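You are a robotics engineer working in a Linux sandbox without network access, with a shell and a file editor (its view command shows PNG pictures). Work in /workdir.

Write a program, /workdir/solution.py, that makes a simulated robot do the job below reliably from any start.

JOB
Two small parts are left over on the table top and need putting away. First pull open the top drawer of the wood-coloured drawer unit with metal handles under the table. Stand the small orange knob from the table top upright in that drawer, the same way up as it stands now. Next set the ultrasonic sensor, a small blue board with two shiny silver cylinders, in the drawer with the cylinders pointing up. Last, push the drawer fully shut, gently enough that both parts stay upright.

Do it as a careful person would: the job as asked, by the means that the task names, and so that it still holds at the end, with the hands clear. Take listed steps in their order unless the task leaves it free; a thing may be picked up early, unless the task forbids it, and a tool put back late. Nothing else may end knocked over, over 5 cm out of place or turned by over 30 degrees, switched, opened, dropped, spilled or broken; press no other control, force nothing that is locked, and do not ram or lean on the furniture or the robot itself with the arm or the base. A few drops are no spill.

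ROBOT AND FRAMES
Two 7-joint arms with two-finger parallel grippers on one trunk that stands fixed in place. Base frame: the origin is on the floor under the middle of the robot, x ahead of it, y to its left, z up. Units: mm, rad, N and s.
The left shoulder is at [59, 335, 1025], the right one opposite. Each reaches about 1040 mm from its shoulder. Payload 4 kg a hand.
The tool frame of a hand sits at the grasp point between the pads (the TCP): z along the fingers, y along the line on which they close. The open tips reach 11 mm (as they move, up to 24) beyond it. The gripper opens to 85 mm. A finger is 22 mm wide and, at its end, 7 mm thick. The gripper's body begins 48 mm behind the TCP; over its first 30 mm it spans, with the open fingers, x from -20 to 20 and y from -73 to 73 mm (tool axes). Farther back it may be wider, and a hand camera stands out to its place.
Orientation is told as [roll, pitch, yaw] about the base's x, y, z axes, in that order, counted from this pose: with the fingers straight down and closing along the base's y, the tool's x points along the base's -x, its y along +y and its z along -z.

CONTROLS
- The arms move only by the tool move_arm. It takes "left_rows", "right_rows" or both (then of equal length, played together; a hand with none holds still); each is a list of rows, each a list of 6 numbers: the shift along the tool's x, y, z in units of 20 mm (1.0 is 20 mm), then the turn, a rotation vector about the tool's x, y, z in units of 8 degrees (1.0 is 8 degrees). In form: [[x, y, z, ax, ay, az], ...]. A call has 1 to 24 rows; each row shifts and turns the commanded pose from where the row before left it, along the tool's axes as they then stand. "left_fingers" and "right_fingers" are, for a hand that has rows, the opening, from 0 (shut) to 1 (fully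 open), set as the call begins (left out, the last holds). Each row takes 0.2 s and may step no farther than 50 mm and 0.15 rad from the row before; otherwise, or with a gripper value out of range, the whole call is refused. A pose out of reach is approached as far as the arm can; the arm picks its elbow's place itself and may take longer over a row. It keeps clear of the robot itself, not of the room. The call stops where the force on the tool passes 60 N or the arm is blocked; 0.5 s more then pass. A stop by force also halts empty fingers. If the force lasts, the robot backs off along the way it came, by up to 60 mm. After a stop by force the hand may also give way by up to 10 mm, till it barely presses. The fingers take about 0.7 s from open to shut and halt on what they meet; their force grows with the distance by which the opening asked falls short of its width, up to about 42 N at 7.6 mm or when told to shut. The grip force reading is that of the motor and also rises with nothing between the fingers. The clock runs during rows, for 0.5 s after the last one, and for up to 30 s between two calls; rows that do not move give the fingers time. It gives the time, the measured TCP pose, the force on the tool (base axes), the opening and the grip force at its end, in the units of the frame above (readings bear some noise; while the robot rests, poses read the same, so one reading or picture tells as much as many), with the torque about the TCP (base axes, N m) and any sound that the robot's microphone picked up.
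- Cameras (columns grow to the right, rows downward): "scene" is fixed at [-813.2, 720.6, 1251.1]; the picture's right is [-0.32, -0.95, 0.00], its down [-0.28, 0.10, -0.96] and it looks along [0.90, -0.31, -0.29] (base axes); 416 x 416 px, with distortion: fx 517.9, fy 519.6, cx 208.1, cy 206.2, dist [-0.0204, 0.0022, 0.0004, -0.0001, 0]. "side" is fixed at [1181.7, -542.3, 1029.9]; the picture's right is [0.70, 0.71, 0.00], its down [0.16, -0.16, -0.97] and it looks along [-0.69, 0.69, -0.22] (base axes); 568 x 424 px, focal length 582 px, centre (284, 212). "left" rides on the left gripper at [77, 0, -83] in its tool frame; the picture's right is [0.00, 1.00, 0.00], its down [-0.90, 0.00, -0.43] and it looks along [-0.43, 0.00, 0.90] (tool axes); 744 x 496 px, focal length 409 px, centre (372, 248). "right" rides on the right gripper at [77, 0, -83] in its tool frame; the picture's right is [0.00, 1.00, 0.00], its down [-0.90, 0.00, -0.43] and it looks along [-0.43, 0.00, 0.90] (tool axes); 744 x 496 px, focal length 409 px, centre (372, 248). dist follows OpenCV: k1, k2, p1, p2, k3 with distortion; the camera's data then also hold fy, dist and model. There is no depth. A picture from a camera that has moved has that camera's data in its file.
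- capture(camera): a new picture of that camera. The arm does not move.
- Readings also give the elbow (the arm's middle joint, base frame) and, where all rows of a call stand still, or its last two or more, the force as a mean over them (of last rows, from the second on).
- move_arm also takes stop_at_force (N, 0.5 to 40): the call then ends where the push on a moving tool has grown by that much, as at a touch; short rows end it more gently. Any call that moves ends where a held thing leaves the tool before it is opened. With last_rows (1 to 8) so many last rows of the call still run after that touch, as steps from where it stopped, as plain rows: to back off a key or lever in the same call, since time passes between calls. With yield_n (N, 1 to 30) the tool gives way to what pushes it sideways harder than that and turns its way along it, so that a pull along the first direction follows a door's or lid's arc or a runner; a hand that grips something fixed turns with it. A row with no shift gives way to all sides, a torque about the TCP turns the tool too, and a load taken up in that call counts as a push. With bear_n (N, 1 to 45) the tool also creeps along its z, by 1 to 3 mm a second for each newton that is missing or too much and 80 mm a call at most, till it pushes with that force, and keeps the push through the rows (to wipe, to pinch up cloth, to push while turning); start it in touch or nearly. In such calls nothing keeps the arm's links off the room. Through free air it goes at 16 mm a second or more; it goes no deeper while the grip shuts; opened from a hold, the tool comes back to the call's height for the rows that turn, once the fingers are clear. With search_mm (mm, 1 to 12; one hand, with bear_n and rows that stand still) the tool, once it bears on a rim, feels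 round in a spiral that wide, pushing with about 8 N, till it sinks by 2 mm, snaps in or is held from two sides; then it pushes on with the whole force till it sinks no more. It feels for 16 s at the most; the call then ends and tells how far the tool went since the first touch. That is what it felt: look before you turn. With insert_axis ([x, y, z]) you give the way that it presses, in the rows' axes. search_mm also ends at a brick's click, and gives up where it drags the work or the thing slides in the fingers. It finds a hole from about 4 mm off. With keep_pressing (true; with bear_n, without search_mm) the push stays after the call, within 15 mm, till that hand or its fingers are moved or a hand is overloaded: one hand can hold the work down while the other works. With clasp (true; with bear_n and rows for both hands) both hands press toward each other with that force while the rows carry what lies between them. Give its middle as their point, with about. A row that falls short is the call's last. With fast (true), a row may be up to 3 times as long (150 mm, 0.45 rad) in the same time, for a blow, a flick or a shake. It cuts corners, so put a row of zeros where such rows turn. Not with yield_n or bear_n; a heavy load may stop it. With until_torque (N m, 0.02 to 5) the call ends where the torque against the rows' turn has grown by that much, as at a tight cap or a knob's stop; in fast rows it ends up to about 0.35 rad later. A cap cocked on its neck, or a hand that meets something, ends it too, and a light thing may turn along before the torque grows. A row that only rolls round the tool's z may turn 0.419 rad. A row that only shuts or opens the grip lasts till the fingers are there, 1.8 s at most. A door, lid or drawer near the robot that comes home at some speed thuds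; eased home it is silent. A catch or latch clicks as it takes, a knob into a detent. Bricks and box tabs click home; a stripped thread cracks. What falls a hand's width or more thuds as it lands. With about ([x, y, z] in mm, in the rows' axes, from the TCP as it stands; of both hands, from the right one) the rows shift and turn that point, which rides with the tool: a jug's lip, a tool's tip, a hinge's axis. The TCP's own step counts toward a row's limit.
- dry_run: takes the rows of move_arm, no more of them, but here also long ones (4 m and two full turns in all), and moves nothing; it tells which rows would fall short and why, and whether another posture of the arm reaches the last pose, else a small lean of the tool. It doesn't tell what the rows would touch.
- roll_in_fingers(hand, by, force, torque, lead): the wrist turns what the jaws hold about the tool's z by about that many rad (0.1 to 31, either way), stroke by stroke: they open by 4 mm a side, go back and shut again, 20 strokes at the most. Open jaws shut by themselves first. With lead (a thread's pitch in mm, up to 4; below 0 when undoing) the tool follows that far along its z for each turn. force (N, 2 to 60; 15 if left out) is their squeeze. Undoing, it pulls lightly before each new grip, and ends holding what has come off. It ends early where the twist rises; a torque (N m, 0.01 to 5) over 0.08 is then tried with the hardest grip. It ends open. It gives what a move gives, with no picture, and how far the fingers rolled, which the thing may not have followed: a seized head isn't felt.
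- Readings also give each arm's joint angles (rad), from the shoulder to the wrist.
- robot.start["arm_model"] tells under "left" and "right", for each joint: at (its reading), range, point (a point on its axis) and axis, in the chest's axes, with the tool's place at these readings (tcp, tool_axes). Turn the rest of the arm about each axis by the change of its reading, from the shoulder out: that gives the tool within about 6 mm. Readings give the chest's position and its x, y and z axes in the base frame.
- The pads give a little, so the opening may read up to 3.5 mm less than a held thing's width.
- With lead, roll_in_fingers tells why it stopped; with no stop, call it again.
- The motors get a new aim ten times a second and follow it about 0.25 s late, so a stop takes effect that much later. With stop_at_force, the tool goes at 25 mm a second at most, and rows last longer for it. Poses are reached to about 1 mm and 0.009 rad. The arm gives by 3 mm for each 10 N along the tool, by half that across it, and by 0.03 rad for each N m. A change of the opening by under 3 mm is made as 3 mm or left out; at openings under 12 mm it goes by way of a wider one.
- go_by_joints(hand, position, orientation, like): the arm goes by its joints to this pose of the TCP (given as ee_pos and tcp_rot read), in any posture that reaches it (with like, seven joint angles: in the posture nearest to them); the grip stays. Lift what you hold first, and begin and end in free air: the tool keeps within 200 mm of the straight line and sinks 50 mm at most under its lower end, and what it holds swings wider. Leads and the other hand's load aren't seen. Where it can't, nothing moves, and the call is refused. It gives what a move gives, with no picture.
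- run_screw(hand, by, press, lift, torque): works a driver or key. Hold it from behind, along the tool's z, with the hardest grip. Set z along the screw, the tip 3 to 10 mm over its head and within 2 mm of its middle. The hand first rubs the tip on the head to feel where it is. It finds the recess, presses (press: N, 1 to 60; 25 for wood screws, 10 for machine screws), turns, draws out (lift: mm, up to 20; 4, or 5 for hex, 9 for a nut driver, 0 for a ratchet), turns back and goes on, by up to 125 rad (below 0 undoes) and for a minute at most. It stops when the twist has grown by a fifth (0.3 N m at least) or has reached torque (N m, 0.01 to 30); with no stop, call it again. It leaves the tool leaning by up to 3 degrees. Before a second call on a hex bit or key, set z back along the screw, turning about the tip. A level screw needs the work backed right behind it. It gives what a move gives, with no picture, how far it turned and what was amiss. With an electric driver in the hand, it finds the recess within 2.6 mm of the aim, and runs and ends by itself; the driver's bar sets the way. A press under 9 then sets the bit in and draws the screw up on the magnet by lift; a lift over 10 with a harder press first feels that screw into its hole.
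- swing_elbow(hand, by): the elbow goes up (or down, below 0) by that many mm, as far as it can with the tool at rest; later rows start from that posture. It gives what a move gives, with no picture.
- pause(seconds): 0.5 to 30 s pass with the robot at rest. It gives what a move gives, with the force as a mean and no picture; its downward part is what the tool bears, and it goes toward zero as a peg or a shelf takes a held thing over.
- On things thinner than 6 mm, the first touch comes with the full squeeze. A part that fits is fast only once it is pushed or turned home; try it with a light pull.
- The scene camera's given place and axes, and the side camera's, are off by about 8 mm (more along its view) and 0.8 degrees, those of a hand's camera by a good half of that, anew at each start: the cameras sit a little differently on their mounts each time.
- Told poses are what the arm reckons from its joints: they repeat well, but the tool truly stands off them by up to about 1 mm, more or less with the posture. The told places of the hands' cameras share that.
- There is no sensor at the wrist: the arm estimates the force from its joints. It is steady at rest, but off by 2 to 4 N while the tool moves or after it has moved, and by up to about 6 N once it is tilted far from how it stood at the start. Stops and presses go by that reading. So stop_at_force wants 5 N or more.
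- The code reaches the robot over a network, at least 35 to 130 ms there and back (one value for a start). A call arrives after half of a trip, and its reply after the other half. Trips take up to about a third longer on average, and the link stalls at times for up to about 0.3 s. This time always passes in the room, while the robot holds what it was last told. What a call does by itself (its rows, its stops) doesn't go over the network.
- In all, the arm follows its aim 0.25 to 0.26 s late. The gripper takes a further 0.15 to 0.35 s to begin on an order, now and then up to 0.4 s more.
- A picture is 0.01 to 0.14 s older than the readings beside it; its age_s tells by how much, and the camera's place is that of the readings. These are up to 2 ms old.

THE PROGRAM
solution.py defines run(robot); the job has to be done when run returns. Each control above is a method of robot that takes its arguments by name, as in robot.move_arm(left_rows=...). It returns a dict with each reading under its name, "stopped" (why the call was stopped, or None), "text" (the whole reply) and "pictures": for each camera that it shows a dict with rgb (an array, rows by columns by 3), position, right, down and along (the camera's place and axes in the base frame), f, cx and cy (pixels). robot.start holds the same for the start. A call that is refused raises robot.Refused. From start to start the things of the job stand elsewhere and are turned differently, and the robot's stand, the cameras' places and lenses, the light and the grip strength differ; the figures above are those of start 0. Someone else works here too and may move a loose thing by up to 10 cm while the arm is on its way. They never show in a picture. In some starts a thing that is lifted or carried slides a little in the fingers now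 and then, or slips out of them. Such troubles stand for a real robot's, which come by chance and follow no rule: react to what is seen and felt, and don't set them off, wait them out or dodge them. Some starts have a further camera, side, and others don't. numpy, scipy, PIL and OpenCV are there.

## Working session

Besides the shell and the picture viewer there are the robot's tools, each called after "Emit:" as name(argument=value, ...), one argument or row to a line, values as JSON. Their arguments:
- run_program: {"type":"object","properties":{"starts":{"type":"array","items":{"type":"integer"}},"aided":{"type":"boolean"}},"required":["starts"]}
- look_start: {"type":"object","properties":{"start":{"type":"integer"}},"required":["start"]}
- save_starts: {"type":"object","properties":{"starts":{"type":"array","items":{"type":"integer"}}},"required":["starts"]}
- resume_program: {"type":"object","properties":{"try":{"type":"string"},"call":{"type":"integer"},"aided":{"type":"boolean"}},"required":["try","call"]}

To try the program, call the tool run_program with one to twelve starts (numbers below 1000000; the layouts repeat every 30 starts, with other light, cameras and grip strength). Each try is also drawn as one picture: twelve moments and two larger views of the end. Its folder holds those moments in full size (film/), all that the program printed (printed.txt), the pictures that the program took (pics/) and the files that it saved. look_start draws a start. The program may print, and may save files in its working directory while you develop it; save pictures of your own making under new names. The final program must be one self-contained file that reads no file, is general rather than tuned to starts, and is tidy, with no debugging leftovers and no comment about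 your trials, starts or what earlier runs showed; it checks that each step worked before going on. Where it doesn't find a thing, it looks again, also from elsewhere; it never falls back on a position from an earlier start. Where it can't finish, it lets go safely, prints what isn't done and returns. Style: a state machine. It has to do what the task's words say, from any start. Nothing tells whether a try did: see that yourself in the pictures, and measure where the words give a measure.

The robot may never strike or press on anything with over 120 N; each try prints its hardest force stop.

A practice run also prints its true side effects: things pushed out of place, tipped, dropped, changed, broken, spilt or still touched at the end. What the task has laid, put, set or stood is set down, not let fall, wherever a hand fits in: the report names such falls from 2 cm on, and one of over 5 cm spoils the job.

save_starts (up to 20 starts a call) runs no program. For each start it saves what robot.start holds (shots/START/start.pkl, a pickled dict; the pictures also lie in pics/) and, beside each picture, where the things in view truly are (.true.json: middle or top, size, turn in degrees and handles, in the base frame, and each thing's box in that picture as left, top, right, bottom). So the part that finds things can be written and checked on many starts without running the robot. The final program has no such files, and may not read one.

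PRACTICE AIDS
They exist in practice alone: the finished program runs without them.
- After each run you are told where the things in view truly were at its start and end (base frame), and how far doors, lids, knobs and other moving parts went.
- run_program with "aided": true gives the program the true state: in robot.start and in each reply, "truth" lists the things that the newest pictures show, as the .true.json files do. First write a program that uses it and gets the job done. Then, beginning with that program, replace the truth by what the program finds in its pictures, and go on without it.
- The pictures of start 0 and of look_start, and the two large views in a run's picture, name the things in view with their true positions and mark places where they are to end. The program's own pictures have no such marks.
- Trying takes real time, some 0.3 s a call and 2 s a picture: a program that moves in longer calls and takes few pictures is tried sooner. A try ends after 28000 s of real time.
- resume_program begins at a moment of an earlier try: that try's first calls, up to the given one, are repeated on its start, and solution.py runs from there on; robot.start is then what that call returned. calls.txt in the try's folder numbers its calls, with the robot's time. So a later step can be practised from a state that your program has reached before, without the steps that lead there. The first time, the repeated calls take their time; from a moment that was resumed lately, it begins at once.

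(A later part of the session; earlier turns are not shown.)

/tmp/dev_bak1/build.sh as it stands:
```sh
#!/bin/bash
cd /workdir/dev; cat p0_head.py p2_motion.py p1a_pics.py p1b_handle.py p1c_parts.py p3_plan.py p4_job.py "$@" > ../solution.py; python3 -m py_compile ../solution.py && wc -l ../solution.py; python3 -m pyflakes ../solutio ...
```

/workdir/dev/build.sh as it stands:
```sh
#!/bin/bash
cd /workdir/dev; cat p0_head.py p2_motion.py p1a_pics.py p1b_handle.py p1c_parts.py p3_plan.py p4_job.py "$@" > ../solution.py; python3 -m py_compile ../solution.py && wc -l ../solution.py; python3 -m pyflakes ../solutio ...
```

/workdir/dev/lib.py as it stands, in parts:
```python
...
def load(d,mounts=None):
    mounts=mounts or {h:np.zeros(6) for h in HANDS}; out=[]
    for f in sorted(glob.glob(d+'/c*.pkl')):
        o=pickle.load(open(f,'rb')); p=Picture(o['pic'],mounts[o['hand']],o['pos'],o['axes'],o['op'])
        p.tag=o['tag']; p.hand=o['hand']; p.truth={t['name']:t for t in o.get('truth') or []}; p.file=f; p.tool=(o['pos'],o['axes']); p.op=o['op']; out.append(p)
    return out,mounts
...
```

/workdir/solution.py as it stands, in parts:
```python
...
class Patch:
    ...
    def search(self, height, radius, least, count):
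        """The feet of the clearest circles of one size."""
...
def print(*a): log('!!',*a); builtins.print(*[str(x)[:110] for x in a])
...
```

```bash
cd /workdir/dev && cat p1c_parts.py
```

```text
# ---------------------------------------------------------------- finding the parts

LIKENESS = 0.46
TIPPED_LIKENESS = 0.29


@dataclass
class Sighting:
    foot: np.ndarray        # the middle of the part where it stands
    score: float            # how like the part it is, up to 1
    azimuth: float = 0.0    # across the sensor's board; of a tipped part, where its top has gone
    tilt: float = 0.0       # how far it is tipped

    @property
    def upright(self):
        return self.tilt == 0

    @property
    def on_side(self):
        return 0 < self.tilt < np.pi


def spokes(count):
    return turn_z(np.arange(count) * 2 * np.pi / count)[..., 0]


def roundness(across, along):
    """From changes of colour across and along a rim: near 1 on a true rim, near 0 elsewhere."""
    across, along = (np.sqrt(np.einsum("...i,...i", step, step)) for step in (across, along))
    return (across - along) / (across + along + 0.04)


def edge_field(image, faint):
    """The direction of the edges as two images, its angle doubled so that its sign does not count."""
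    down, across = np.gradient(image, axis=(0, 1))
    strength = (across ** 2 + down ** 2).sum(-1) + faint ** 2
    return np.array([cv2.GaussianBlur(term.sum(-1) / strength, (0, 0), 0.9)
                     for term in (across ** 2 - down ** 2, 2 * across * down)])


def correlate(image, kernel):
    return cv2.filter2D(image, -1, kernel)


class Patch:
    """Part of a level surface as one picture shows it; circles are given as (height, radius)."""

    def __init__(self, picture, centre, reach):
        self.picture, self.centre = picture, centre
        self.feet = level_grid(centre, reach, 1.0)
        pixels_per_mm = picture.lens[0, 0] / np.linalg.norm(picture.pose()[0] - centre)
        self.logs = picture.logs(max(0.6, 0.4 * pixels_per_mm))
        self.bare = np.median(picture.sample(self.logs, level_grid(centre, 60, 4.0))[0], axis=(0, 1))

    def search(self, height, radius, least, count):
        """The feet of the clearest circles of one size."""
        logs, seen = self.picture.sample(self.logs, self.feet + height * UP)
        down, across = (1.6 * slope for slope in np.gradient(logs, axis=(0, 1)))
        score = np.zeros(seen.shape, np.float32)
        for x, y, _ in spokes(20)[:10].astype(np.float32):
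            rim = roundness(x * across + y * down, x * down - y * across) * seen
            for shift in (radius, -radius):
                score += cv2.warpAffine(rim, np.array([[1, 0, shift * x], [0, 1, shift * y]], float),
                                        seen.shape[::-1]) / 20
        peak = (score == cv2.dilate(score, np.ones((11, 11)))) & (score > least) & seen
        return self.feet[peak][np.argsort(-score[peak])[:count]]

    def rim(self, feet, height, radius):
        """How clearly a circle shows over each of these feet."""
        out = spokes(32)
        points = feet[:, None] + height * UP + radius * out
        steps = []
        for direction in (0.8 * out, 0.8 * np.cross(UP, out)):
            (a, seen), (b, _) = (self.picture.sample(self.logs, points + side * direction) for side in (1, -1))
            steps.append((a - b) * seen[..., None])
        return roundness(*steps).mean(1)

    def fit(self, foot, circles):
        """The foot near this one over which the circles show best."""
        feet = level_grid(foot, 3.0, 0.5).reshape(-1, 3)
        scores = np.mean([self.rim(feet, *circle) for circle in circles], 0)
        return Sighting(feet[scores.argmax()].copy(), float(scores.max()))

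    def colours(self, foot, height, radius):
        """The logs of red, green and blue round a circle."""
        return self.picture.sample(self.logs, foot + height * UP + radius * spokes(24)[None])[0][0]

    def clutter(self, points):
        """The share of these points where the colour is not that of the bare surface."""
        logs, seen = self.picture.sample(self.logs, points)
        tint = np.linalg.norm(np.diff(logs - self.bare, axis=-1), axis=-1)
        return float(np.mean(np.where(seen, np.clip((tint - 0.2) / 0.2, 0, 1), 0.3)))

    def sketch(self, solids):
        """(points, painted) solids at the patch's middle as the camera would see them, as a small image.

        Its channels are the normal (doubled on bare metal), the area covered and the area painted.
        """
        sight = self.centre - self.picture.pose()[0]
        image = np.zeros((5, 213, 213), np.float32)
        for points, painted in sorted(solids, key=lambda solid: -solid[0].mean(0) @ sight):
            flat = (points - np.outer(points[:, 2], sight / sight[2]))[:, :2] * [1, -1]
            corners, hull = np.round(3 * flat + 106).astype(np.int32), ConvexHull(points)
            for face, normal in zip(hull.simplices, hull.equations[:, :3]):
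                if normal @ sight < 0:
                    for channel, value in zip(image, (*(normal * (2 - painted)), 1, painted)):
                        cv2.fillConvexPoly(channel, corners[face], float(value))
        return image.reshape(5, 71, 3, 71, 3).mean((2, 4)).transpose(1, 2, 0)

    def match(self, shapes, paint):
        """Where any of some (solids, sighting) pairs fits: by its paint and its edges along and across."""
        logs, seen = self.picture.sample(self.logs, self.feet)
        edges, paints = edge_field(logs, 0.08) * seen, paint(logs - self.bare) * seen
        scores = []
        for solids, sighting in shapes:
            sketch = self.sketch(solids)
            outline = edge_field(cv2.GaussianBlur(sketch, (0, 0), 0.5), 0.2)
            whole, painted = sketch[..., 3], sketch[..., 4]
            window = cv2.dilate(whole, cv2.getStructuringElement(cv2.MORPH_ELLIPSE, (9, 9)))
            across = outline[0] * np.cos(2 * sighting.azimuth) > outline[1] * np.sin(2 * sighting.azimuth)
            agreement = np.prod([np.maximum(sum(map(correlate, edges, outline * half)), 0)
                                 for half in (across, ~across)], 0)
            energy = (outline ** 2).sum() * correlate((edges ** 2).sum(0) + 0.1, window)
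            colour = 1 - (painted.sum() + correlate(paints, window - 2 * painted)) / whole.sum()
            scores.append(2 * np.sqrt(agreement / energy * np.maximum(colour, 0)))
        best = np.max(scores, 0) * cv2.erode(seen.astype(np.uint8), np.ones((15, 15)))
        peaks = (best == cv2.dilate(best, np.ones((31, 31)))) & (best > TIPPED_LIKENESS)
        return [replace(shapes[index][1], foot=foot, score=float(score))
                for index, foot, score in zip(np.argmax(scores, 0)[peaks], self.feet[peaks], best[peaks])]


def find_knobs(patch):
    """Upright knobs: a smooth disc, orange or glaring, over a wider skirt."""
    found = []
    for foot in patch.search(15.0, 6.7, 0.25, 30):
        knob = patch.fit(foot, [(15.0, 6.7), (15.0, 6.9), (2.0, 10.0)])
        knob.score = min(knob.score, float(patch.rim(knob.foot[None], 15.0, 6.8)[0]))
        middle, top, around = (np.median(patch.colours(knob.foot, *circle), axis=0)
                               for circle in ((15.0, 1.5), (15.0, 4.0), (0.0, 20.0)))
        (red, green, blue), contrast = top, top - around
        smooth = np.abs(middle - top).max() < 0.1
        stands_out = contrast[0] > 0.08 or contrast[0] - contrast[2] > 0.5
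        orange = red - blue > 0.5 and 0.15 < red - green < 0.9
        glaring = contrast[0] > 0.2 and red > 5.4
        if knob.score > LIKENESS and smooth and stands_out and (orange or glaring):
            found.append(knob)
    return found


def find_sensors(patch):
    """Upright sensors: two bright rings side by side, each round a grey mesh."""
    rings = []
    for foot in patch.search(16.0, 6.0, 0.25, 30):
        ring = patch.fit(foot, [(16.0, 6.0), (16.0, 8.0)])
        mesh, metal = (patch.colours(ring.foot, 16.0, radius).mean(0) for radius in (4.0, 7.1))
        if ring.score > LIKENESS and mesh[0] - mesh[2] < 0.7 and metal[2] > mesh[2]:
            rings.append(ring)
    return [Sighting((a.foot + b.foot) / 2, (a.score + b.score) / 2, azimuth_of(np.cross(UP, a.foot - b.foot)))
            for a, b in combinations(rings, 2) if abs(np.linalg.norm(a.foot - b.foot) - 26.0) < 2.5]


def frustum(centre, low, high):
    """Points round an upright solid of revolution whose ends are given as (height, radius)."""
    return np.vstack([centre + height * UP + radius * spokes(24) for height, radius in (low, high)])


@dataclass
class Part:
    name: str
    find: object            # finds it in a patch where it stands upright
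    solids: list            # its shape as convex solids: (points, whether it has the paint)
    paint: object           # how much a colour, told against the bare surface, is its paint: 0 to 1
    side_tilts: list        # how far it is tipped when it lies on one of its sides
    width: float            # along its y
    depth: float            # along its x; None if it is round
    height: float
    seen: Sighting = None
    left_at: np.ndarray = None      # where the fingers last had to do with it
    fell: bool = False
    stowed: bool = False

    @property
    def handled(self):
        return self.left_at is not None

    def extent(self, tilt):
        """The low and high corner of the box round the part when it is tipped toward its x."""
        corners = np.vstack([points for points, _ in self.solids]) @ turn_y(tilt).T
        return corners.min(0), corners.max(0)

    def find_tipped(self, patch):
        """Finds it in a patch where it lies in any other way."""
        shapes = []
        for tilt, count in (*product(self.side_tilts, [36]), (np.pi, 18 if self.depth else 1)):
            low, high = self.extent(tilt)
            foot = np.append((low + high)[:2] / 2, low[2])
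            for azimuth in np.radians(10) * np.arange(count):
                solids = [((points @ turn_y(tilt).T - foot) @ turn_z(azimuth).T, painted)
                          for points, painted in self.solids]
                shapes.append((solids, Sighting(None, 0.0, azimuth, tilt)))
        return patch.match(shapes, self.paint)


def make_parts():
    origin, aside = np.zeros(3), 13 * heading(np.pi / 2)
    knob = [(frustum(origin, (3.5, 7.9), (15.0, 6.8)), True), (frustum(origin, (0.0, 10.0), (3.5, 10.0)), True)]
    sensor = [(np.array(list(product((-10, 10), (-22.5, 22.5), (2.2, 3.8)))), True),
              *((frustum(centre, (4.0, 8.0), (16.0, 8.0)), False) for centre in (aside, -aside))]

    def orange(tint):
        warmer = tint[..., 0] - tint[..., 2]
        return np.clip(np.maximum(warmer / 0.7, (tint[..., 0] + warmer) / 0.3), 0, 1)

    def dark_blue(tint):
        return np.clip(-tint[..., 0] / 0.8, 0, 1) * np.clip((tint[..., 2] - tint[..., 0]) / 0.3 + 0.3, 0, 1)

    return [Part("knob", find_knobs, knob, orange, np.radians([90]), 20.0, None, 15.0),
            Part("sensor", find_sensors, sensor, dark_blue, np.radians([101, 125]), 43.0, 18.0, 16.0)]
```

```bash
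cd /workdir/dev && cat > lastv.py <<'E'
import sys,glob,pickle,cv2,numpy as np,re
run=sys.argv[1]; tiles=[]
for d in sorted(glob.glob(f'../runs/{run}_start*')):
    f=sorted(glob.glob(d+'/c*_check_parts.pkl'))
    if not f: continue
    p=pickle.load(open(f[-1],'rb'))['pic']
    log=open(d+'/log.txt').read().split('STATE check_parts')[-1]
    feet=[np.array(eval(m)) for m in re.findall(r'spot \w+ \[.*?\] \((\[.*?\])',log)]
    row=[]
    for ft in feet[-2:]:
        v=ft+[0,0,8]-np.array(p['position']); z=v@p['along']; u=p['cx']+p['f']*(v@p['right'])/z; w=p['cy']+p['f']*(v@p['down'])/z
        r=int(32*p['f']/z)
        c=cv2.getRectSubPix(np.asarray(p['rgb'],np.uint8),(2*r,2*r),(float(u),float(w)))
        row.append(cv2.resize(c,(160,160),interpolation=cv2.INTER_CUBIC))
    while len(row)<2: row.append(np.zeros((160,160,3),np.uint8))
    t=np.hstack(row).copy(); cv2.putText(t,d.split('start')[-1],(4,16),0,0.55,(255,255,0),2); tiles.append(t)
while len(tiles)%3: tiles.append(np.zeros_like(tiles[0]))
cv2.imwrite('/tmp/lastv.png',np.vstack([np.hstack(tiles[i:i+3]) for i in range(0,len(tiles),3)])[...,::-1])
E
python lastv.py 031
```

```text
(no output)
```

View /tmp/lastv.png

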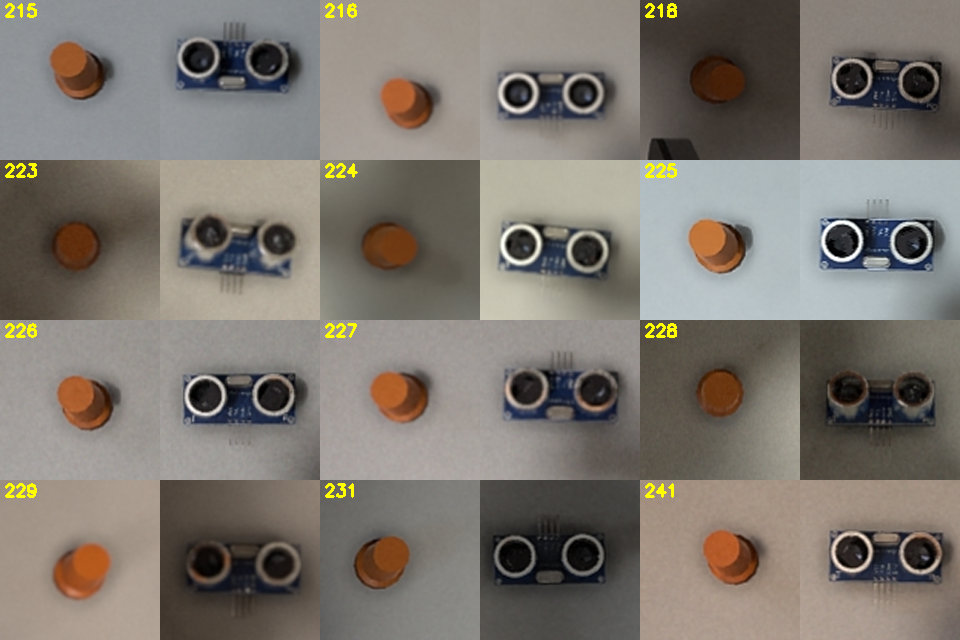

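Emit:
run_program(
  starts=[240,212,213,214,217,219,220,221,222,230,232,239],
)

```text
start 240: the program ran to its end; ended at 275 s after 115 calls; force stops 0; side effects: none; picture: runs/032_start240/film.png
truly, at the start (base frame, mm): top pedestal drawer middle [865.0, 553.0, 503.0], slid to 0.0 (shut 0.0, open 455.0); spare knob middle [518.0, 681.0, 767.0], turned -30.0 degrees; ultrasonic sensor middle [519.0, 529.0, 768.0], turned -41.0 degrees; wire offcut middle [651.0, 747.0, 775.0], turned -59.0 degrees; wire offcut middle [661.0, 753.0, 775.0], turned -47.0 degrees; steel parts dish middle [661.0, 753.0, 781.0], turned -45.0 degrees; test key middle [530.0, 892.0, 783.0], slid to -0.0 (shut 0.0, open 3.0); wire offcut middle [672.0, 760.0, 775.0], turned -35.0 degrees
truly, at the end (base frame, mm): top pedestal drawer middle [865.0, 553.0, 503.0], slid to -0.0 (shut 0.0, open 455.0); spare knob middle [854.0, 477.0, 498.0], turned -74.0 degrees; ultrasonic sensor middle [787.0, 547.0, 498.0], turned -4.0 degrees; steel parts dish middle [661.0, 753.0, 781.0], turned -45.0 degrees
truly, parts that move: top pedestal drawer slides from 0 (shut) to 455 (open) mm: 0 at the start, 0 to 338.9 on the way, -0 at the end; test key slides from 0 (shut) to 3 (open) mm: -0 at the start, -0 to -0 on the way, -0 at the end; kitchen scale tare button slides from 0 (shut) to 2 (open) mm: -0 at the start, -0 to -0 on the way, -0 at the end; middle pedestal drawer slides from 0 (shut) to 455 (open) mm: 0 at the start, 0 to 0 on the way, 0 at the end; fan rotor turns from 0 (shut) to 360 (open) degrees: 0 at the start, 0 to 0 on the way, 0 at the end; solder wire turns from 0 (shut) to 70 (open) degrees: 0 at the start, 0 to 0 on the way, 0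 at the end; speed dial turns from -120 (shut) to 120 (open) degrees: -120 at the start, -120 to -120 on the way, -120 at the end; servo dial turns from -120 (shut) to 120 (open) degrees: -120 at the start, -120 to -120 on the way, -120 at the end
carry_part: stopped (left hand): the held thing left the tool; the commanded pose is now the measured one
take_part: stopped in row 4 (left hand): the held thing left the tool; the commanded pose is now the measured 
The job is done.

start 212: the program ran to its end; ended at 261 s after 96 calls; force stops 0; side effects: none; picture: runs/032_start212/film.png
truly, at the start (base frame, mm): top pedestal drawer middle [1003.0, -220.0, 503.0], slid to 0.0 (shut 0.0, open 455.0); spare knob middle [692.0, -191.0, 767.0], turned -56.0 degrees; ultrasonic sensor middle [872.0, -13.0, 768.0], turned 118.0 degrees; sponge middle [760.0, -510.0, 776.0]; pliers middle [818.0, -367.0, 768.0], turned -20.0 degrees
truly, at the end (base frame, mm): top pedestal drawer middle [1003.0, -220.0, 503.0], slid to 0.0 (shut 0.0, open 455.0); spare knob middle [957.0, -169.0, 498.0], turned -51.0 degrees; ultrasonic sensor middle [986.0, -264.0, 498.0], turned 135.0 degrees
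truly, parts that move: top pedestal drawer slides from 0 (shut) to 455 (open) mm: 0 at the start, 0 to 339.5 on the way, 0 at the end; test key slides from 0 (shut) to 3 (open) mm: -0 at the start, -0 to -0 on the way, -0 at the end; sprung contact slides from 0 (shut) to 3 (open) mm: 0 at the start, 0 to 0 on the way, 0 at the end; kitchen scale tare button slides from 0 (shut) to 2 (open) mm: -0 at the start, -0 to -0 on the way, -0 at the end; solder wire turns from 0 (shut) to 70 (open) degrees: 0 at the start, 0 to 0 on the way, 0 at the end; solder wire turns from 0 (shut) to 70 (open) degrees: 0 at the start, 0 to 0 on the way, 0 at the end; middle pedestal drawer slides from 0 (shut) to 455 (open) mm: 0 at the start, 0 to 0 on the way, 0 at the end; speed dial turns from -120 (shut) to 120 (open) degrees: -120 at the start, -120 to -120 on the way, -120 at the end
The job is done.

start 213: the program ran to its end; ended at 240 s after 88 calls; force stops 0; side effects: none; picture: runs/032_start213/film.png
truly, at the start (base frame, mm): top pedestal drawer middle [1003.0, -170.0, 503.0], slid to 0.0 (shut 0.0, open 455.0); spare knob middle [744.0, 30.0, 767.0], turned 66.0 degrees; ultrasonic sensor middle [702.0, -212.0, 768.0], turned 134.0 degrees; sponge middle [760.0, -460.0, 776.0]; pliers middle [818.0, -318.0, 768.0], turned -20.0 degrees; kitchen scale tare button middle [854.0, -505.0, 779.0], slid to -0.0 (shut 0.0, open 2.0)
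truly, at the end (base frame, mm): top pedestal drawer middle [1003.0, -170.0, 503.0], slid to 0.0 (shut 0.0, open 455.0); spare knob middle [943.0, -223.0, 498.0], turned 44.0 degrees; ultrasonic sensor middle [950.0, -124.0, 498.0], turned -160.0 degrees
truly, parts that move: top pedestal drawer slides from 0 (shut) to 455 (open) mm: 0 at the start, 0 to 338.5 on the way, 0 at the end; kitchen scale tare button slides from 0 (shut) to 2 (open) mm: -0 at the start, -0 to -0 on the way, -0 at the end; test key slides from 0 (shut) to 3 (open) mm: -0 at the start, -0 to -0 on the way, -0 at the end; sprung contact slides from 0 (shut) to 3 (open) mm: 0 at the start, 0 to 0 on the way, 0 at the end; ribbon end turns from 0 (shut) to 75 (open) degrees: -0 at the start, -0 to -0 on the way, -0 at the end; solder wire turns from 0 (shut) to 70 (open) degrees: 0 at the start, 0 to 0 on the way, 0 at the end; solder wire turns from 0 (shut) to 70 (open) degrees: 0 at the start, 0 to 0 on the way, 0 at the end; middle pedestal drawer slides from 0 (shut) to 455 (open) mm: 0 at the start, 0 to 0 on the way, 0 at the end
The job is done.

start 214: the program ran to its end; ended at 238 s after 87 calls; force stops 0; side effects: none; picture: runs/032_start214/film.png
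truly, at the start (base frame, mm): top pedestal drawer middle [953.0, -170.0, 503.0], slid to 0.0 (shut 0.0, open 455.0); spare knob middle [647.0, 232.0, 767.0], turned -30.0 degrees; ultrasonic sensor middle [801.0, 38.0, 768.0], turned -28.0 degrees; pliers middle [768.0, -318.0, 768.0], turned -20.0 degrees; sponge middle [710.0, -460.0, 776.0]
truly, at the end (base frame, mm): top pedestal drawer middle [953.0, -170.0, 503.0], slid to -0.0 (shut 0.0, open 455.0); spare knob middle [892.0, -219.0, 498.0], turned -67.0 degrees; ultrasonic sensor middle [893.0, -119.0, 498.0], turned -42.0 degrees
truly, parts that move: top pedestal drawer slides from 0 (shut) to 455 (open) mm: 0 at the start, 0 to 340.9 on the way, -0 at the end; test key slides from 0 (shut) to 3 (open) mm: -0 at the start, -0 to -0 on the way, -0 at the end; sprung contact slides from 0 (shut) to 3 (open) mm: 0 at the start, 0 to 0 on the way, 0 at the end; ribbon end turns from 0 (shut) to 75 (open) degrees: -0 at the start, -0 to -0 on the way, -0 at the end; ribbon end turns from 0 (shut) to 75 (open) degrees: -0 at the start, -0 to -0 on the way, -0 at the end; servo dial turns from -120 (shut) to 120 (open) degrees: -120 at the start, -120 to -120 on the way, -120 at the end; kitchen scale tare button slides from 0 (shut) to 2 (open) mm: -0 at the start, -0 to -0 on the way, -0 at the end; solder wire turns from 0 (shut) to 70 (open) degrees: 0 at the start, 0 to 0 on the way, 0 at the end
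The job is done.

start 217: the program ran to its end; ended at 224 s after 88 calls; force stops 0; side effects: none; picture: runs/032_start217/film.png
truly, at the start (base frame, mm): top pedestal drawer middle [971.0, 236.0, 503.0], slid to 0.0 (shut 0.0, open 455.0); spare knob middle [707.0, 303.0, 767.0], turned -159.0 degrees; ultrasonic sensor middle [661.0, 108.0, 768.0], turned -26.0 degrees; test key middle [636.0, 574.0, 783.0], slid to -0.0 (shut 0.0, open 3.0); wire offcut middle [757.0, 429.0, 775.0], turned -59.0 degrees; sprung contact middle [592.0, 610.0, 789.0], slid to 0.0 (shut 0.0, open 3.0); wire offcut middle [767.0, 435.0, 775.0], turned -47.0 degrees; steel parts dish middle [767.0, 435.0, 781.0], turned -45.0 degrees
truly, at the end (base frame, mm): top pedestal drawer middle [971.0, 236.0, 503.0], slid to 0.0 (shut 0.0, open 455.0); spare knob middle [950.0, 147.0, 498.0], turned 171.0 degrees; ultrasonic sensor middle [902.0, 238.0, 498.0], turned 18.0 degrees; battery lead middle [451.0, 731.0, 762.0]; ribbon end middle [534.0, 707.0, 763.0], turned to -0.0 degrees (shut 0.0, open 75.0); 9 volt battery middle [412.0, 799.0, 768.0], turned -45.0 degrees; AA battery middle [382.0, 824.0, 767.0], turned 45.0 degrees; AA battery middle [372.0, 834.0, 767.0], turned 45.0 degrees; AA battery middle [362.0, 844.0, 767.0], turned 45.0 degrees; cell tester middle [631.0, 606.0, 776.0], turned -45.0 degrees; AA battery middle [352.0, 854.0, 767.0], turned 45.0 degrees; servo middle [524.0, 821.0, 766.0], turned -45.0 degrees; motor shield middle [425.0, 900.0, 770.0], turned -45.0 degrees; battery holder middle [311.0, 895.0, 767.0], turned -45.0 degrees; cross screwdriver middle [710.0, 562.0, 775.0], turned 41.0 degrees; gear motor middle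 [582.0, 858.0, 771.0], turned -48.0 degrees
truly, parts that move: top pedestal drawer slides from 0 (shut) to 455 (open) mm: 0 at the start, 0 to 338.4 on the way, 0 at the end; test key slides from 0 (shut) to 3 (open) mm: -0 at the start, -0 to -0 on the way, -0 at the end; sprung contact slides from 0 (shut) to 3 (open) mm: 0 at the start, 0 to 0 on the way, 0 at the end; speed dial turns from -120 (shut) to 120 (open) degrees: -120 at the start, -120 to -120 on the way, -120 at the end; servo dial turns from -120 (shut) to 120 (open) degrees: -120 at the start, -120 to -120 on the way, -120 at the end; fan rotor turns from 0 (shut) to 360 (open) degrees: 0 at the start, 0 to 0 on the way, 0 at the end; solder wire turns from 0 (shut) to 70 (open) degrees: 0 at the start, 0 to 0 on the way, 0 at the end; fume fan switch turns from 11 (shut) to -11 (open) degrees: 11 at the start, 11 to 11 on the way, 11 at the end
The job is done.

start 219: the program ran to its end; ended at 225 s after 87 calls; force stops 0; side effects: none; picture: runs/032_start219/film.png
truly, at the start (base frame, mm): top pedestal drawer middle [1003.0, -170.0, 503.0], slid to 0.0 (shut 0.0, open 455.0); spare knob middle [693.0, -226.0, 767.0], turned -1.0 degrees; ultrasonic sensor middle [827.0, -18.0, 768.0], turned 22.0 degrees; sponge middle [760.0, -460.0, 776.0]; pliers middle [818.0, -318.0, 768.0], turned -20.0 degrees; kitchen scale tare button middle [854.0, -505.0, 779.0], slid to -0.0 (shut 0.0, open 2.0)
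truly, at the end (base frame, mm): top pedestal drawer middle [1003.0, -170.0, 503.0], slid to 0.0 (shut 0.0, open 455.0); spare knob middle [956.0, -121.0, 498.0], turned 10.0 degrees; ultrasonic sensor middle [959.0, -218.0, 498.0], turned 31.0 degrees
truly, parts that move: top pedestal drawer slides from 0 (shut) to 455 (open) mm: 0 at the start, 0 to 340.4 on the way, 0 at the end; kitchen scale tare button slides from 0 (shut) to 2 (open) mm: -0 at the start, -0 to -0 on the way, -0 at the end; test key slides from 0 (shut) to 3 (open) mm: -0 at the start, -0 to -0 on the way, -0 at the end; sprung contact slides from 0 (shut) to 3 (open) mm: 0 at the start, 0 to 0 on the way, 0 at the end; ribbon end turns from 0 (shut) to 75 (open) degrees: -0 at the start, -0 to -0 on the way, -0 at the end; ribbon end turns from 0 (shut) to 75 (open) degrees: -0 at the start, -0 to -0 on the way, -0 at the end; solder wire turns from 0 (shut) to 70 (open) degrees: 0 at the start, 0 to 0 on the way, 0 at the end; solder wire turns from 0 (shut) to 70 (open) degrees: 0 at the start, 0 to 0 on the way, 0 at the end
The job is done.

start 220: the program ran to its end; ended at 268 s after 103 calls; force stops 0; side effects: none; picture: runs/032_start220/film.png
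truly, at the start (base frame, mm): top pedestal drawer middle [1053.0, -120.0, 503.0], slid to 0.0 (shut 0.0, open 455.0); spare knob middle [871.0, 62.0, 767.0], turned -83.0 degrees; ultrasonic sensor middle [796.0, 114.0, 768.0], turned 100.0 degrees; sponge middle [810.0, -410.0, 776.0]; pliers middle [868.0, -268.0, 768.0], turned -20.0 degrees
truly, at the end (base frame, mm): top pedestal drawer middle [1053.0, -120.0, 503.0], slid to -0.0 (shut 0.0, open 455.0); spare knob middle [990.0, -169.0, 498.0], turned -85.0 degrees; ultrasonic sensor middle [1002.0, -66.0, 498.0], turned 146.0 degrees
truly, parts that move: top pedestal drawer slides from 0 (shut) to 455 (open) mm: 0 at the start, 0 to 338.4 on the way, -0 at the end; test key slides from 0 (shut) to 3 (open) mm: -0 at the start, -0 to -0 on the way, -0 at the end; sprung contact slides from 0 (shut) to 3 (open) mm: 0 at the start, 0 to 0 on the way, 0 at the end; kitchen scale tare button slides from 0 (shut) to 2 (open) mm: -0 at the start, -0 to -0 on the way, -0 at the end; solder wire turns from 0 (shut) to 70 (open) degrees: 0 at the start, 0 to 0 on the way, 0 at the end; solder wire turns from 0 (shut) to 70 (open) degrees: 0 at the start, 0 to 0 on the way, 0 at the end; solder wire turns from 0 (shut) to 70 (open) degrees: 0 at the start, 0 to 0 on the way, 0 at the end; middle pedestal drawer slides from 0 (shut) to 455 (open) mm: 0 at the start, 0 to 0 on the way, 0 at the end
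carry_part: stopped (left hand): the held thing left the tool; the commanded pose is now the measured one
The job is done.

start 221: the program ran to its end; ended at 314 s after 121 calls; force stops 0; side effects: none; picture: runs/032_start221/film.png
truly, at the start (base frame, mm): top pedestal drawer middle [1003.0, -220.0, 503.0], slid to 0.0 (shut 0.0, open 455.0); spare knob middle [808.0, 136.0, 767.0], turned 59.0 degrees; ultrasonic sensor middle [885.0, -44.0, 768.0], turned 63.0 degrees
truly, at the end (base frame, mm): top pedestal drawer middle [1003.0, -220.0, 503.0], slid to -0.0 (shut 0.0, open 455.0); spare knob middle [941.0, -169.0, 498.0], turned 30.0 degrees; ultrasonic sensor middle [959.0, -270.0, 498.0], turned 27.0 degrees
truly, parts that move: top pedestal drawer slides from 0 (shut) to 455 (open) mm: 0 at the start, 0 to 336.5 on the way, -0 at the end; sprung contact slides from 0 (shut) to 3 (open) mm: 0 at the start, 0 to 0 on the way, 0 at the end; test key slides from 0 (shut) to 3 (open) mm: -0 at the start, -0 to -0 on the way, -0 at the end; kitchen scale tare button slides from 0 (shut) to 2 (open) mm: -0 at the start, -0 to -0 on the way, -0 at the end; solder wire turns from 0 (shut) to 70 (open) degrees: 0 at the start, 0 to 0 on the way, 0 at the end; solder wire turns from 0 (shut) to 70 (open) degrees: 0 at the start, 0 to 0 on the way, 0 at the end; middle pedestal drawer slides from 0 (shut) to 455 (open) mm: 0 at the start, 0 to 0 on the way, 0 at the end; servo dial turns from -120 (shut) to 120 (open) degrees: -120 at the start, -120 to -120 on the way, -120 at the end
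carry_part: stopped (right hand): the held thing left the tool; the commanded pose is now the measured one
carry_part: stopped (right hand): the held thing left the tool; the commanded pose is now the measured one
The job is done.

start 222: the program ran to its end; ended at 243 s after 86 calls; force stops 0; side effects: none; picture: runs/032_start222/film.png
truly, at the start (base frame, mm): top pedestal drawer middle [1053.0, -120.0, 503.0], slid to 0.0 (shut 0.0, open 455.0); spare knob middle [823.0, -182.0, 767.0], turned 48.0 degrees; ultrasonic sensor middle [770.0, 152.0, 768.0], turned 77.0 degrees; sponge middle [810.0, -410.0, 776.0]; pliers middle [868.0, -268.0, 768.0], turned -20.0 degrees; kitchen scale tare button middle [904.0, -455.0, 779.0], slid to -0.0 (shut 0.0, open 2.0)
truly, at the end (base frame, mm): top pedestal drawer middle [1053.0, -120.0, 503.0], slid to 0.0 (shut 0.0, open 455.0); spare knob middle [1004.0, -71.0, 498.0], turned 20.0 degrees; ultrasonic sensor middle [1053.0, -167.0, 498.0], turned 15.0 degrees
truly, parts that move: top pedestal drawer slides from 0 (shut) to 455 (open) mm: 0 at the start, 0 to 338.3 on the way, 0 at the end; kitchen scale tare button slides from 0 (shut) to 2 (open) mm: -0 at the start, -0 to -0 on the way, -0 at the end; test key slides from 0 (shut) to 3 (open) mm: -0 at the start, -0 to -0 on the way, -0 at the end; sprung contact slides from 0 (shut) to 3 (open) mm: 0 at the start, 0 to 0 on the way, 0 at the end; ribbon end turns from 0 (shut) to 75 (open) degrees: -0 at the start, -0 to -0 on the way, -0 at the end; ribbon end turns from 0 (shut) to 75 (open) degrees: -0 at the start, -0 to -0 on the way, -0 at the end; servo dial turns from -120 (shut) to 120 (open) degrees: -120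 at the start, -120 to -120 on the way, -120 at the end; solder wire turns from 0 (shut) to 70 (open) degrees: 0 at the start, 0 to 0 on the way, 0 at the end
The job is done.

start 230: the program ran to its end; ended at 233 s after 88 calls; force stops 0; side effects: none; picture: runs/032_start230/film.png
truly, at the start (base frame, mm): top pedestal drawer middle [1003.0, -170.0, 503.0], slid to 0.0 (shut 0.0, open 455.0); spare knob middle [873.0, 97.0, 767.0], turned 158.0 degrees; ultrasonic sensor middle [776.0, -108.0, 768.0], turned -27.0 degrees
truly, at the end (base frame, mm): top pedestal drawer middle [1003.0, -170.0, 503.0], slid to -0.0 (shut 0.0, open 455.0); spare knob middle [956.0, -218.0, 498.0], turned 123.0 degrees; ultrasonic sensor middle [958.0, -119.0, 498.0], turned -39.0 degrees
truly, parts that move: top pedestal drawer slides from 0 (shut) to 455 (open) mm: 0 at the start, 0 to 338.4 on the way, -0 at the end; test key slides from 0 (shut) to 3 (open) mm: -0 at the start, -0 to -0 on the way, -0 at the end; sprung contact slides from 0 (shut) to 3 (open) mm: 0 at the start, 0 to 0 on the way, 0 at the end; kitchen scale tare button slides from 0 (shut) to 2 (open) mm: -0 at the start, -0 to -0 on the way, -0 at the end; solder wire turns from 0 (shut) to 70 (open) degrees: 0 at the start, 0 to 0 on the way, 0 at the end; solder wire turns from 0 (shut) to 70 (open) degrees: 0 at the start, 0 to 0 on the way, 0 at the end; middle pedestal drawer slides from 0 (shut) to 455 (open) mm: 0 at the start, 0 to 0 on the way, 0 at the end; speed dial turns from -120 (shut) to 120 (open) degrees: -120 at the start, -120 to -120 on the way, -120 at the end
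The job is done.

start 232: the program ran to its end; ended at 237 s after 88 calls; force stops 0; side effects: none; picture: runs/032_start232/film.png
truly, at the start (base frame, mm): top pedestal drawer middle [953.0, -170.0, 503.0], slid to 0.0 (shut 0.0, open 455.0); spare knob middle [862.0, -21.0, 767.0], turned 140.0 degrees; ultrasonic sensor middle [701.0, -108.0, 768.0], turned -111.0 degrees; sponge middle [710.0, -460.0, 776.0]; pliers middle [768.0, -318.0, 768.0], turned -20.0 degrees; kitchen scale tare button middle [804.0, -505.0, 779.0], slid to -0.0 (shut 0.0, open 2.0); kitchen scale middle [890.0, -450.0, 769.0], turned -90.0 degrees
truly, at the end (base frame, mm): top pedestal drawer middle [953.0, -170.0, 503.0], slid to 0.0 (shut 0.0, open 455.0); spare knob middle [921.0, -223.0, 498.0], turned 130.0 degrees; ultrasonic sensor middle [903.0, -123.0, 498.0], turned -157.0 degrees
truly, parts that move: top pedestal drawer slides from 0 (shut) to 455 (open) mm: 0 at the start, 0 to 339.8 on the way, 0 at the end; kitchen scale tare button slides from 0 (shut) to 2 (open) mm: -0 at the start, -0 to -0 on the way, -0 at the end; test key slides from 0 (shut) to 3 (open) mm: -0 at the start, -0 to -0 on the way, -0 at the end; sprung contact slides from 0 (shut) to 3 (open) mm: 0 at the start, 0 to 0 on the way, 0 at the end; solder wire turns from 0 (shut) to 70 (open) degrees: 0 at the start, 0 to 0 on the way, 0 at the end; solder wire turns from 0 (shut) to 70 (open) degrees: 0 at the start, 0 to 0 on the way, 0 at the end; middle pedestal drawer slides from 0 (shut) to 455 (open) mm: 0 at the start, 0 to 0 on the way, 0 at the end; fan rotor turns from 0 (shut) to 360 (open) degrees: 0 at the start, 0 to 0 on the way, 0 at the end
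The job is done.

start 239: the program ran to its end; ended at 209 s after 84 calls; force stops 0; side effects: none; picture: runs/032_start239/film.png
truly, at the start (base frame, mm): top pedestal drawer middle [865.0, 624.0, 503.0], slid to 0.0 (shut 0.0, open 455.0); spare knob middle [507.0, 788.0, 767.0], turned 96.0 degrees; ultrasonic sensor middle [732.0, 477.0, 768.0], turned 118.0 degrees
truly, at the end (base frame, mm): top pedestal drawer middle [865.0, 624.0, 503.0], slid to -0.0 (shut 0.0, open 455.0); spare knob middle [854.0, 547.0, 498.0], turned 48.0 degrees; ultrasonic sensor middle [780.0, 616.0, 498.0], turned -175.0 degrees
truly, parts that move: top pedestal drawer slides from 0 (shut) to 455 (open) mm: 0 at the start, 0 to 338.8 on the way, -0 at the end; kitchen scale tare button slides from 0 (shut) to 2 (open) mm: -0 at the start, -0 to -0 on the way, -0 at the end; fume fan switch turns from 11 (shut) to -11 (open) degrees: 11 at the start, 11 to 11 on the way, 11 at the end; fan rotor turns from 0 (shut) to 360 (open) degrees: 0 at the start, 0 to 0 on the way, 0 at the end; solder wire turns from 0 (shut) to 70 (open) degrees: 0 at the start, 0 to 0 on the way, 0 at the end; middle pedestal drawer slides from 0 (shut) to 455 (open) mm: 0 at the start, 0 to 0 on the way, 0 at the end; speed dial turns from -120 (shut) to 120 (open) degrees: -120 at the start, -120 to -120 on the way, -120 at the end; servo dial turns from -120 (shut) to 120 (open) degrees: -120 at the start, -120 to -120 on the way, -120 at the end
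The job is done.
```

```bash
cd /workdir/dev && python lastv.py 032; cd ../runs; for s in 240 220 221; do echo == $s; grep -E "STATE (set|appr|drag|rec|check_p)|!!" 032_start$s/log.txt | cut -c1-120; done; cd ../dev; ./build.sh; awk 'length>118' ../solution.py | wc -l; python - <<'E'
import ast,re
src=open('/workdir/solution.py').read(); t=ast.parse(src)
names=[]
for n in ast.walk(t):
    if isinstance(n,(ast.FunctionDef,ast.ClassDef)): names.append(n.name)
    elif isinstance(n,ast.alias): names.append(n.asname or n.name)
    elif isinstance(n,ast.Name) and isinstance(n.ctx,ast.Store): names.append(n.id)
    elif isinstance(n,ast.Attribute) and isinstance(n.ctx,ast.Store): names.append(n.attr)
    elif isinstance(n,ast.arg): names.append(n.arg)
print([n for n in sorted(set(names)) if len(re.findall(r'\b'+n+r'\b',src))<2])
# unused locals / args
for f in ast.walk(t):
    if isinstance(f,ast.FunctionDef):
        st={n.id for n in ast.walk(f) if isinstance(n,ast.Name) and isinstance(n.ctx,ast.Store)}|{a.arg for a in f.args.args}
        ld={n.id for n in ast.walk(f) if isinstance(n,ast.Name) and isinstance(n.ctx,ast.Load)}
        u=st-ld-{'_','self'}
        if u: print(f.name,u)
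print(len(src.splitlines()), [l for l in src.splitlines() if re.search(r'truth|open\(|pickle|start \d|debug|TODO',l)])
E
```

```text
== 240
STATE approach_part ('left', [519.0, 681.0, 760.0], 37, 25, 20, 'gap', 31, '')
!! carry_part: stopped (left hand): the held thing left the tool; the commanded pose is now the measured one
STATE recover 
STATE approach_part ('left', [544.0, 662.0, 760.0], 34, 25, 20, 'gap', 31, '')
STATE set_part_down ('left', [617.0, 236.0, 490.0], -10, 25, 20, 'gap', 31, '')
STATE check_parts 
STATE approach_part ('left', [517.0, 532.0, 760.0], 319, 25, 43, 'gap', 31, '')
!! take_part: stopped in row 4 (left hand): the held thing left the tool; the commanded pose is now the measured one
STATE recover 
STATE approach_part ('left', [517.0, 532.0, 760.0], -42, 25, 43, 'gap', 31, '')
STATE set_part_down ('left', [546.0, 307.0, 490.0], -3, 25, 43, 'gap', 31, '')
STATE check_parts 
!! The job is done.
== 220
STATE approach_part ('left', [871.0, 61.0, 760.0], -18, 30, 20, 'gap', 31, '')
!! carry_part: stopped (left hand): the held thing left the tool; the commanded pose is now the measured one
STATE recover 
STATE approach_part ('left', [642.0, -132.0, 489.0], -58, 25, 20, 'gap', 31, '')
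STATE set_part_down ('left', [653.0, -170.0, 489.0], -40, 25, 20, 'gap', 31, '')
STATE check_parts 
STATE approach_part ('left', [797.0, 109.0, 760.0], 280, 25, 43, 'gap', 31, '')
STATE set_part_down ('left', [669.0, -70.0, 489.0], -33, 25, 43, 'gap', 31, '')
STATE check_parts 
!! The job is done.
== 221
STATE approach_part ('left', [809.0, 135.0, 761.0], -15, 25, 20, 'gap', 31, '')
STATE set_part_down ('left', [606.0, -170.0, 489.0], -43, 25, 20, 'gap', 31, '')
STATE check_parts 
STATE approach_part ('right', [884.0, -48.0, 761.0], 63, 50, 43, 'gap', 29, '')
!! carry_part: stopped (right hand): the held thing left the tool; the commanded pose is now the measured one
STATE recover 
STATE approach_part ('right', [736.0, -187.0, 761.0], 330, 40, 43, 'gap', 31, '')
!! carry_part: stopped (right hand): the held thing left the tool; the commanded pose is now the measured one
STATE recover 
STATE approach_part ('right', [798.0, -216.0, 761.0], 331, 25, 43, 'gap', 31, '')
STATE set_part_down ('right', [621.0, -270.0, 489.0], 26, 25, 43, 'gap', 31, '')
STATE check_parts 
!! The job is done.
1647 ../solution.py
0
[]
1647 []
```

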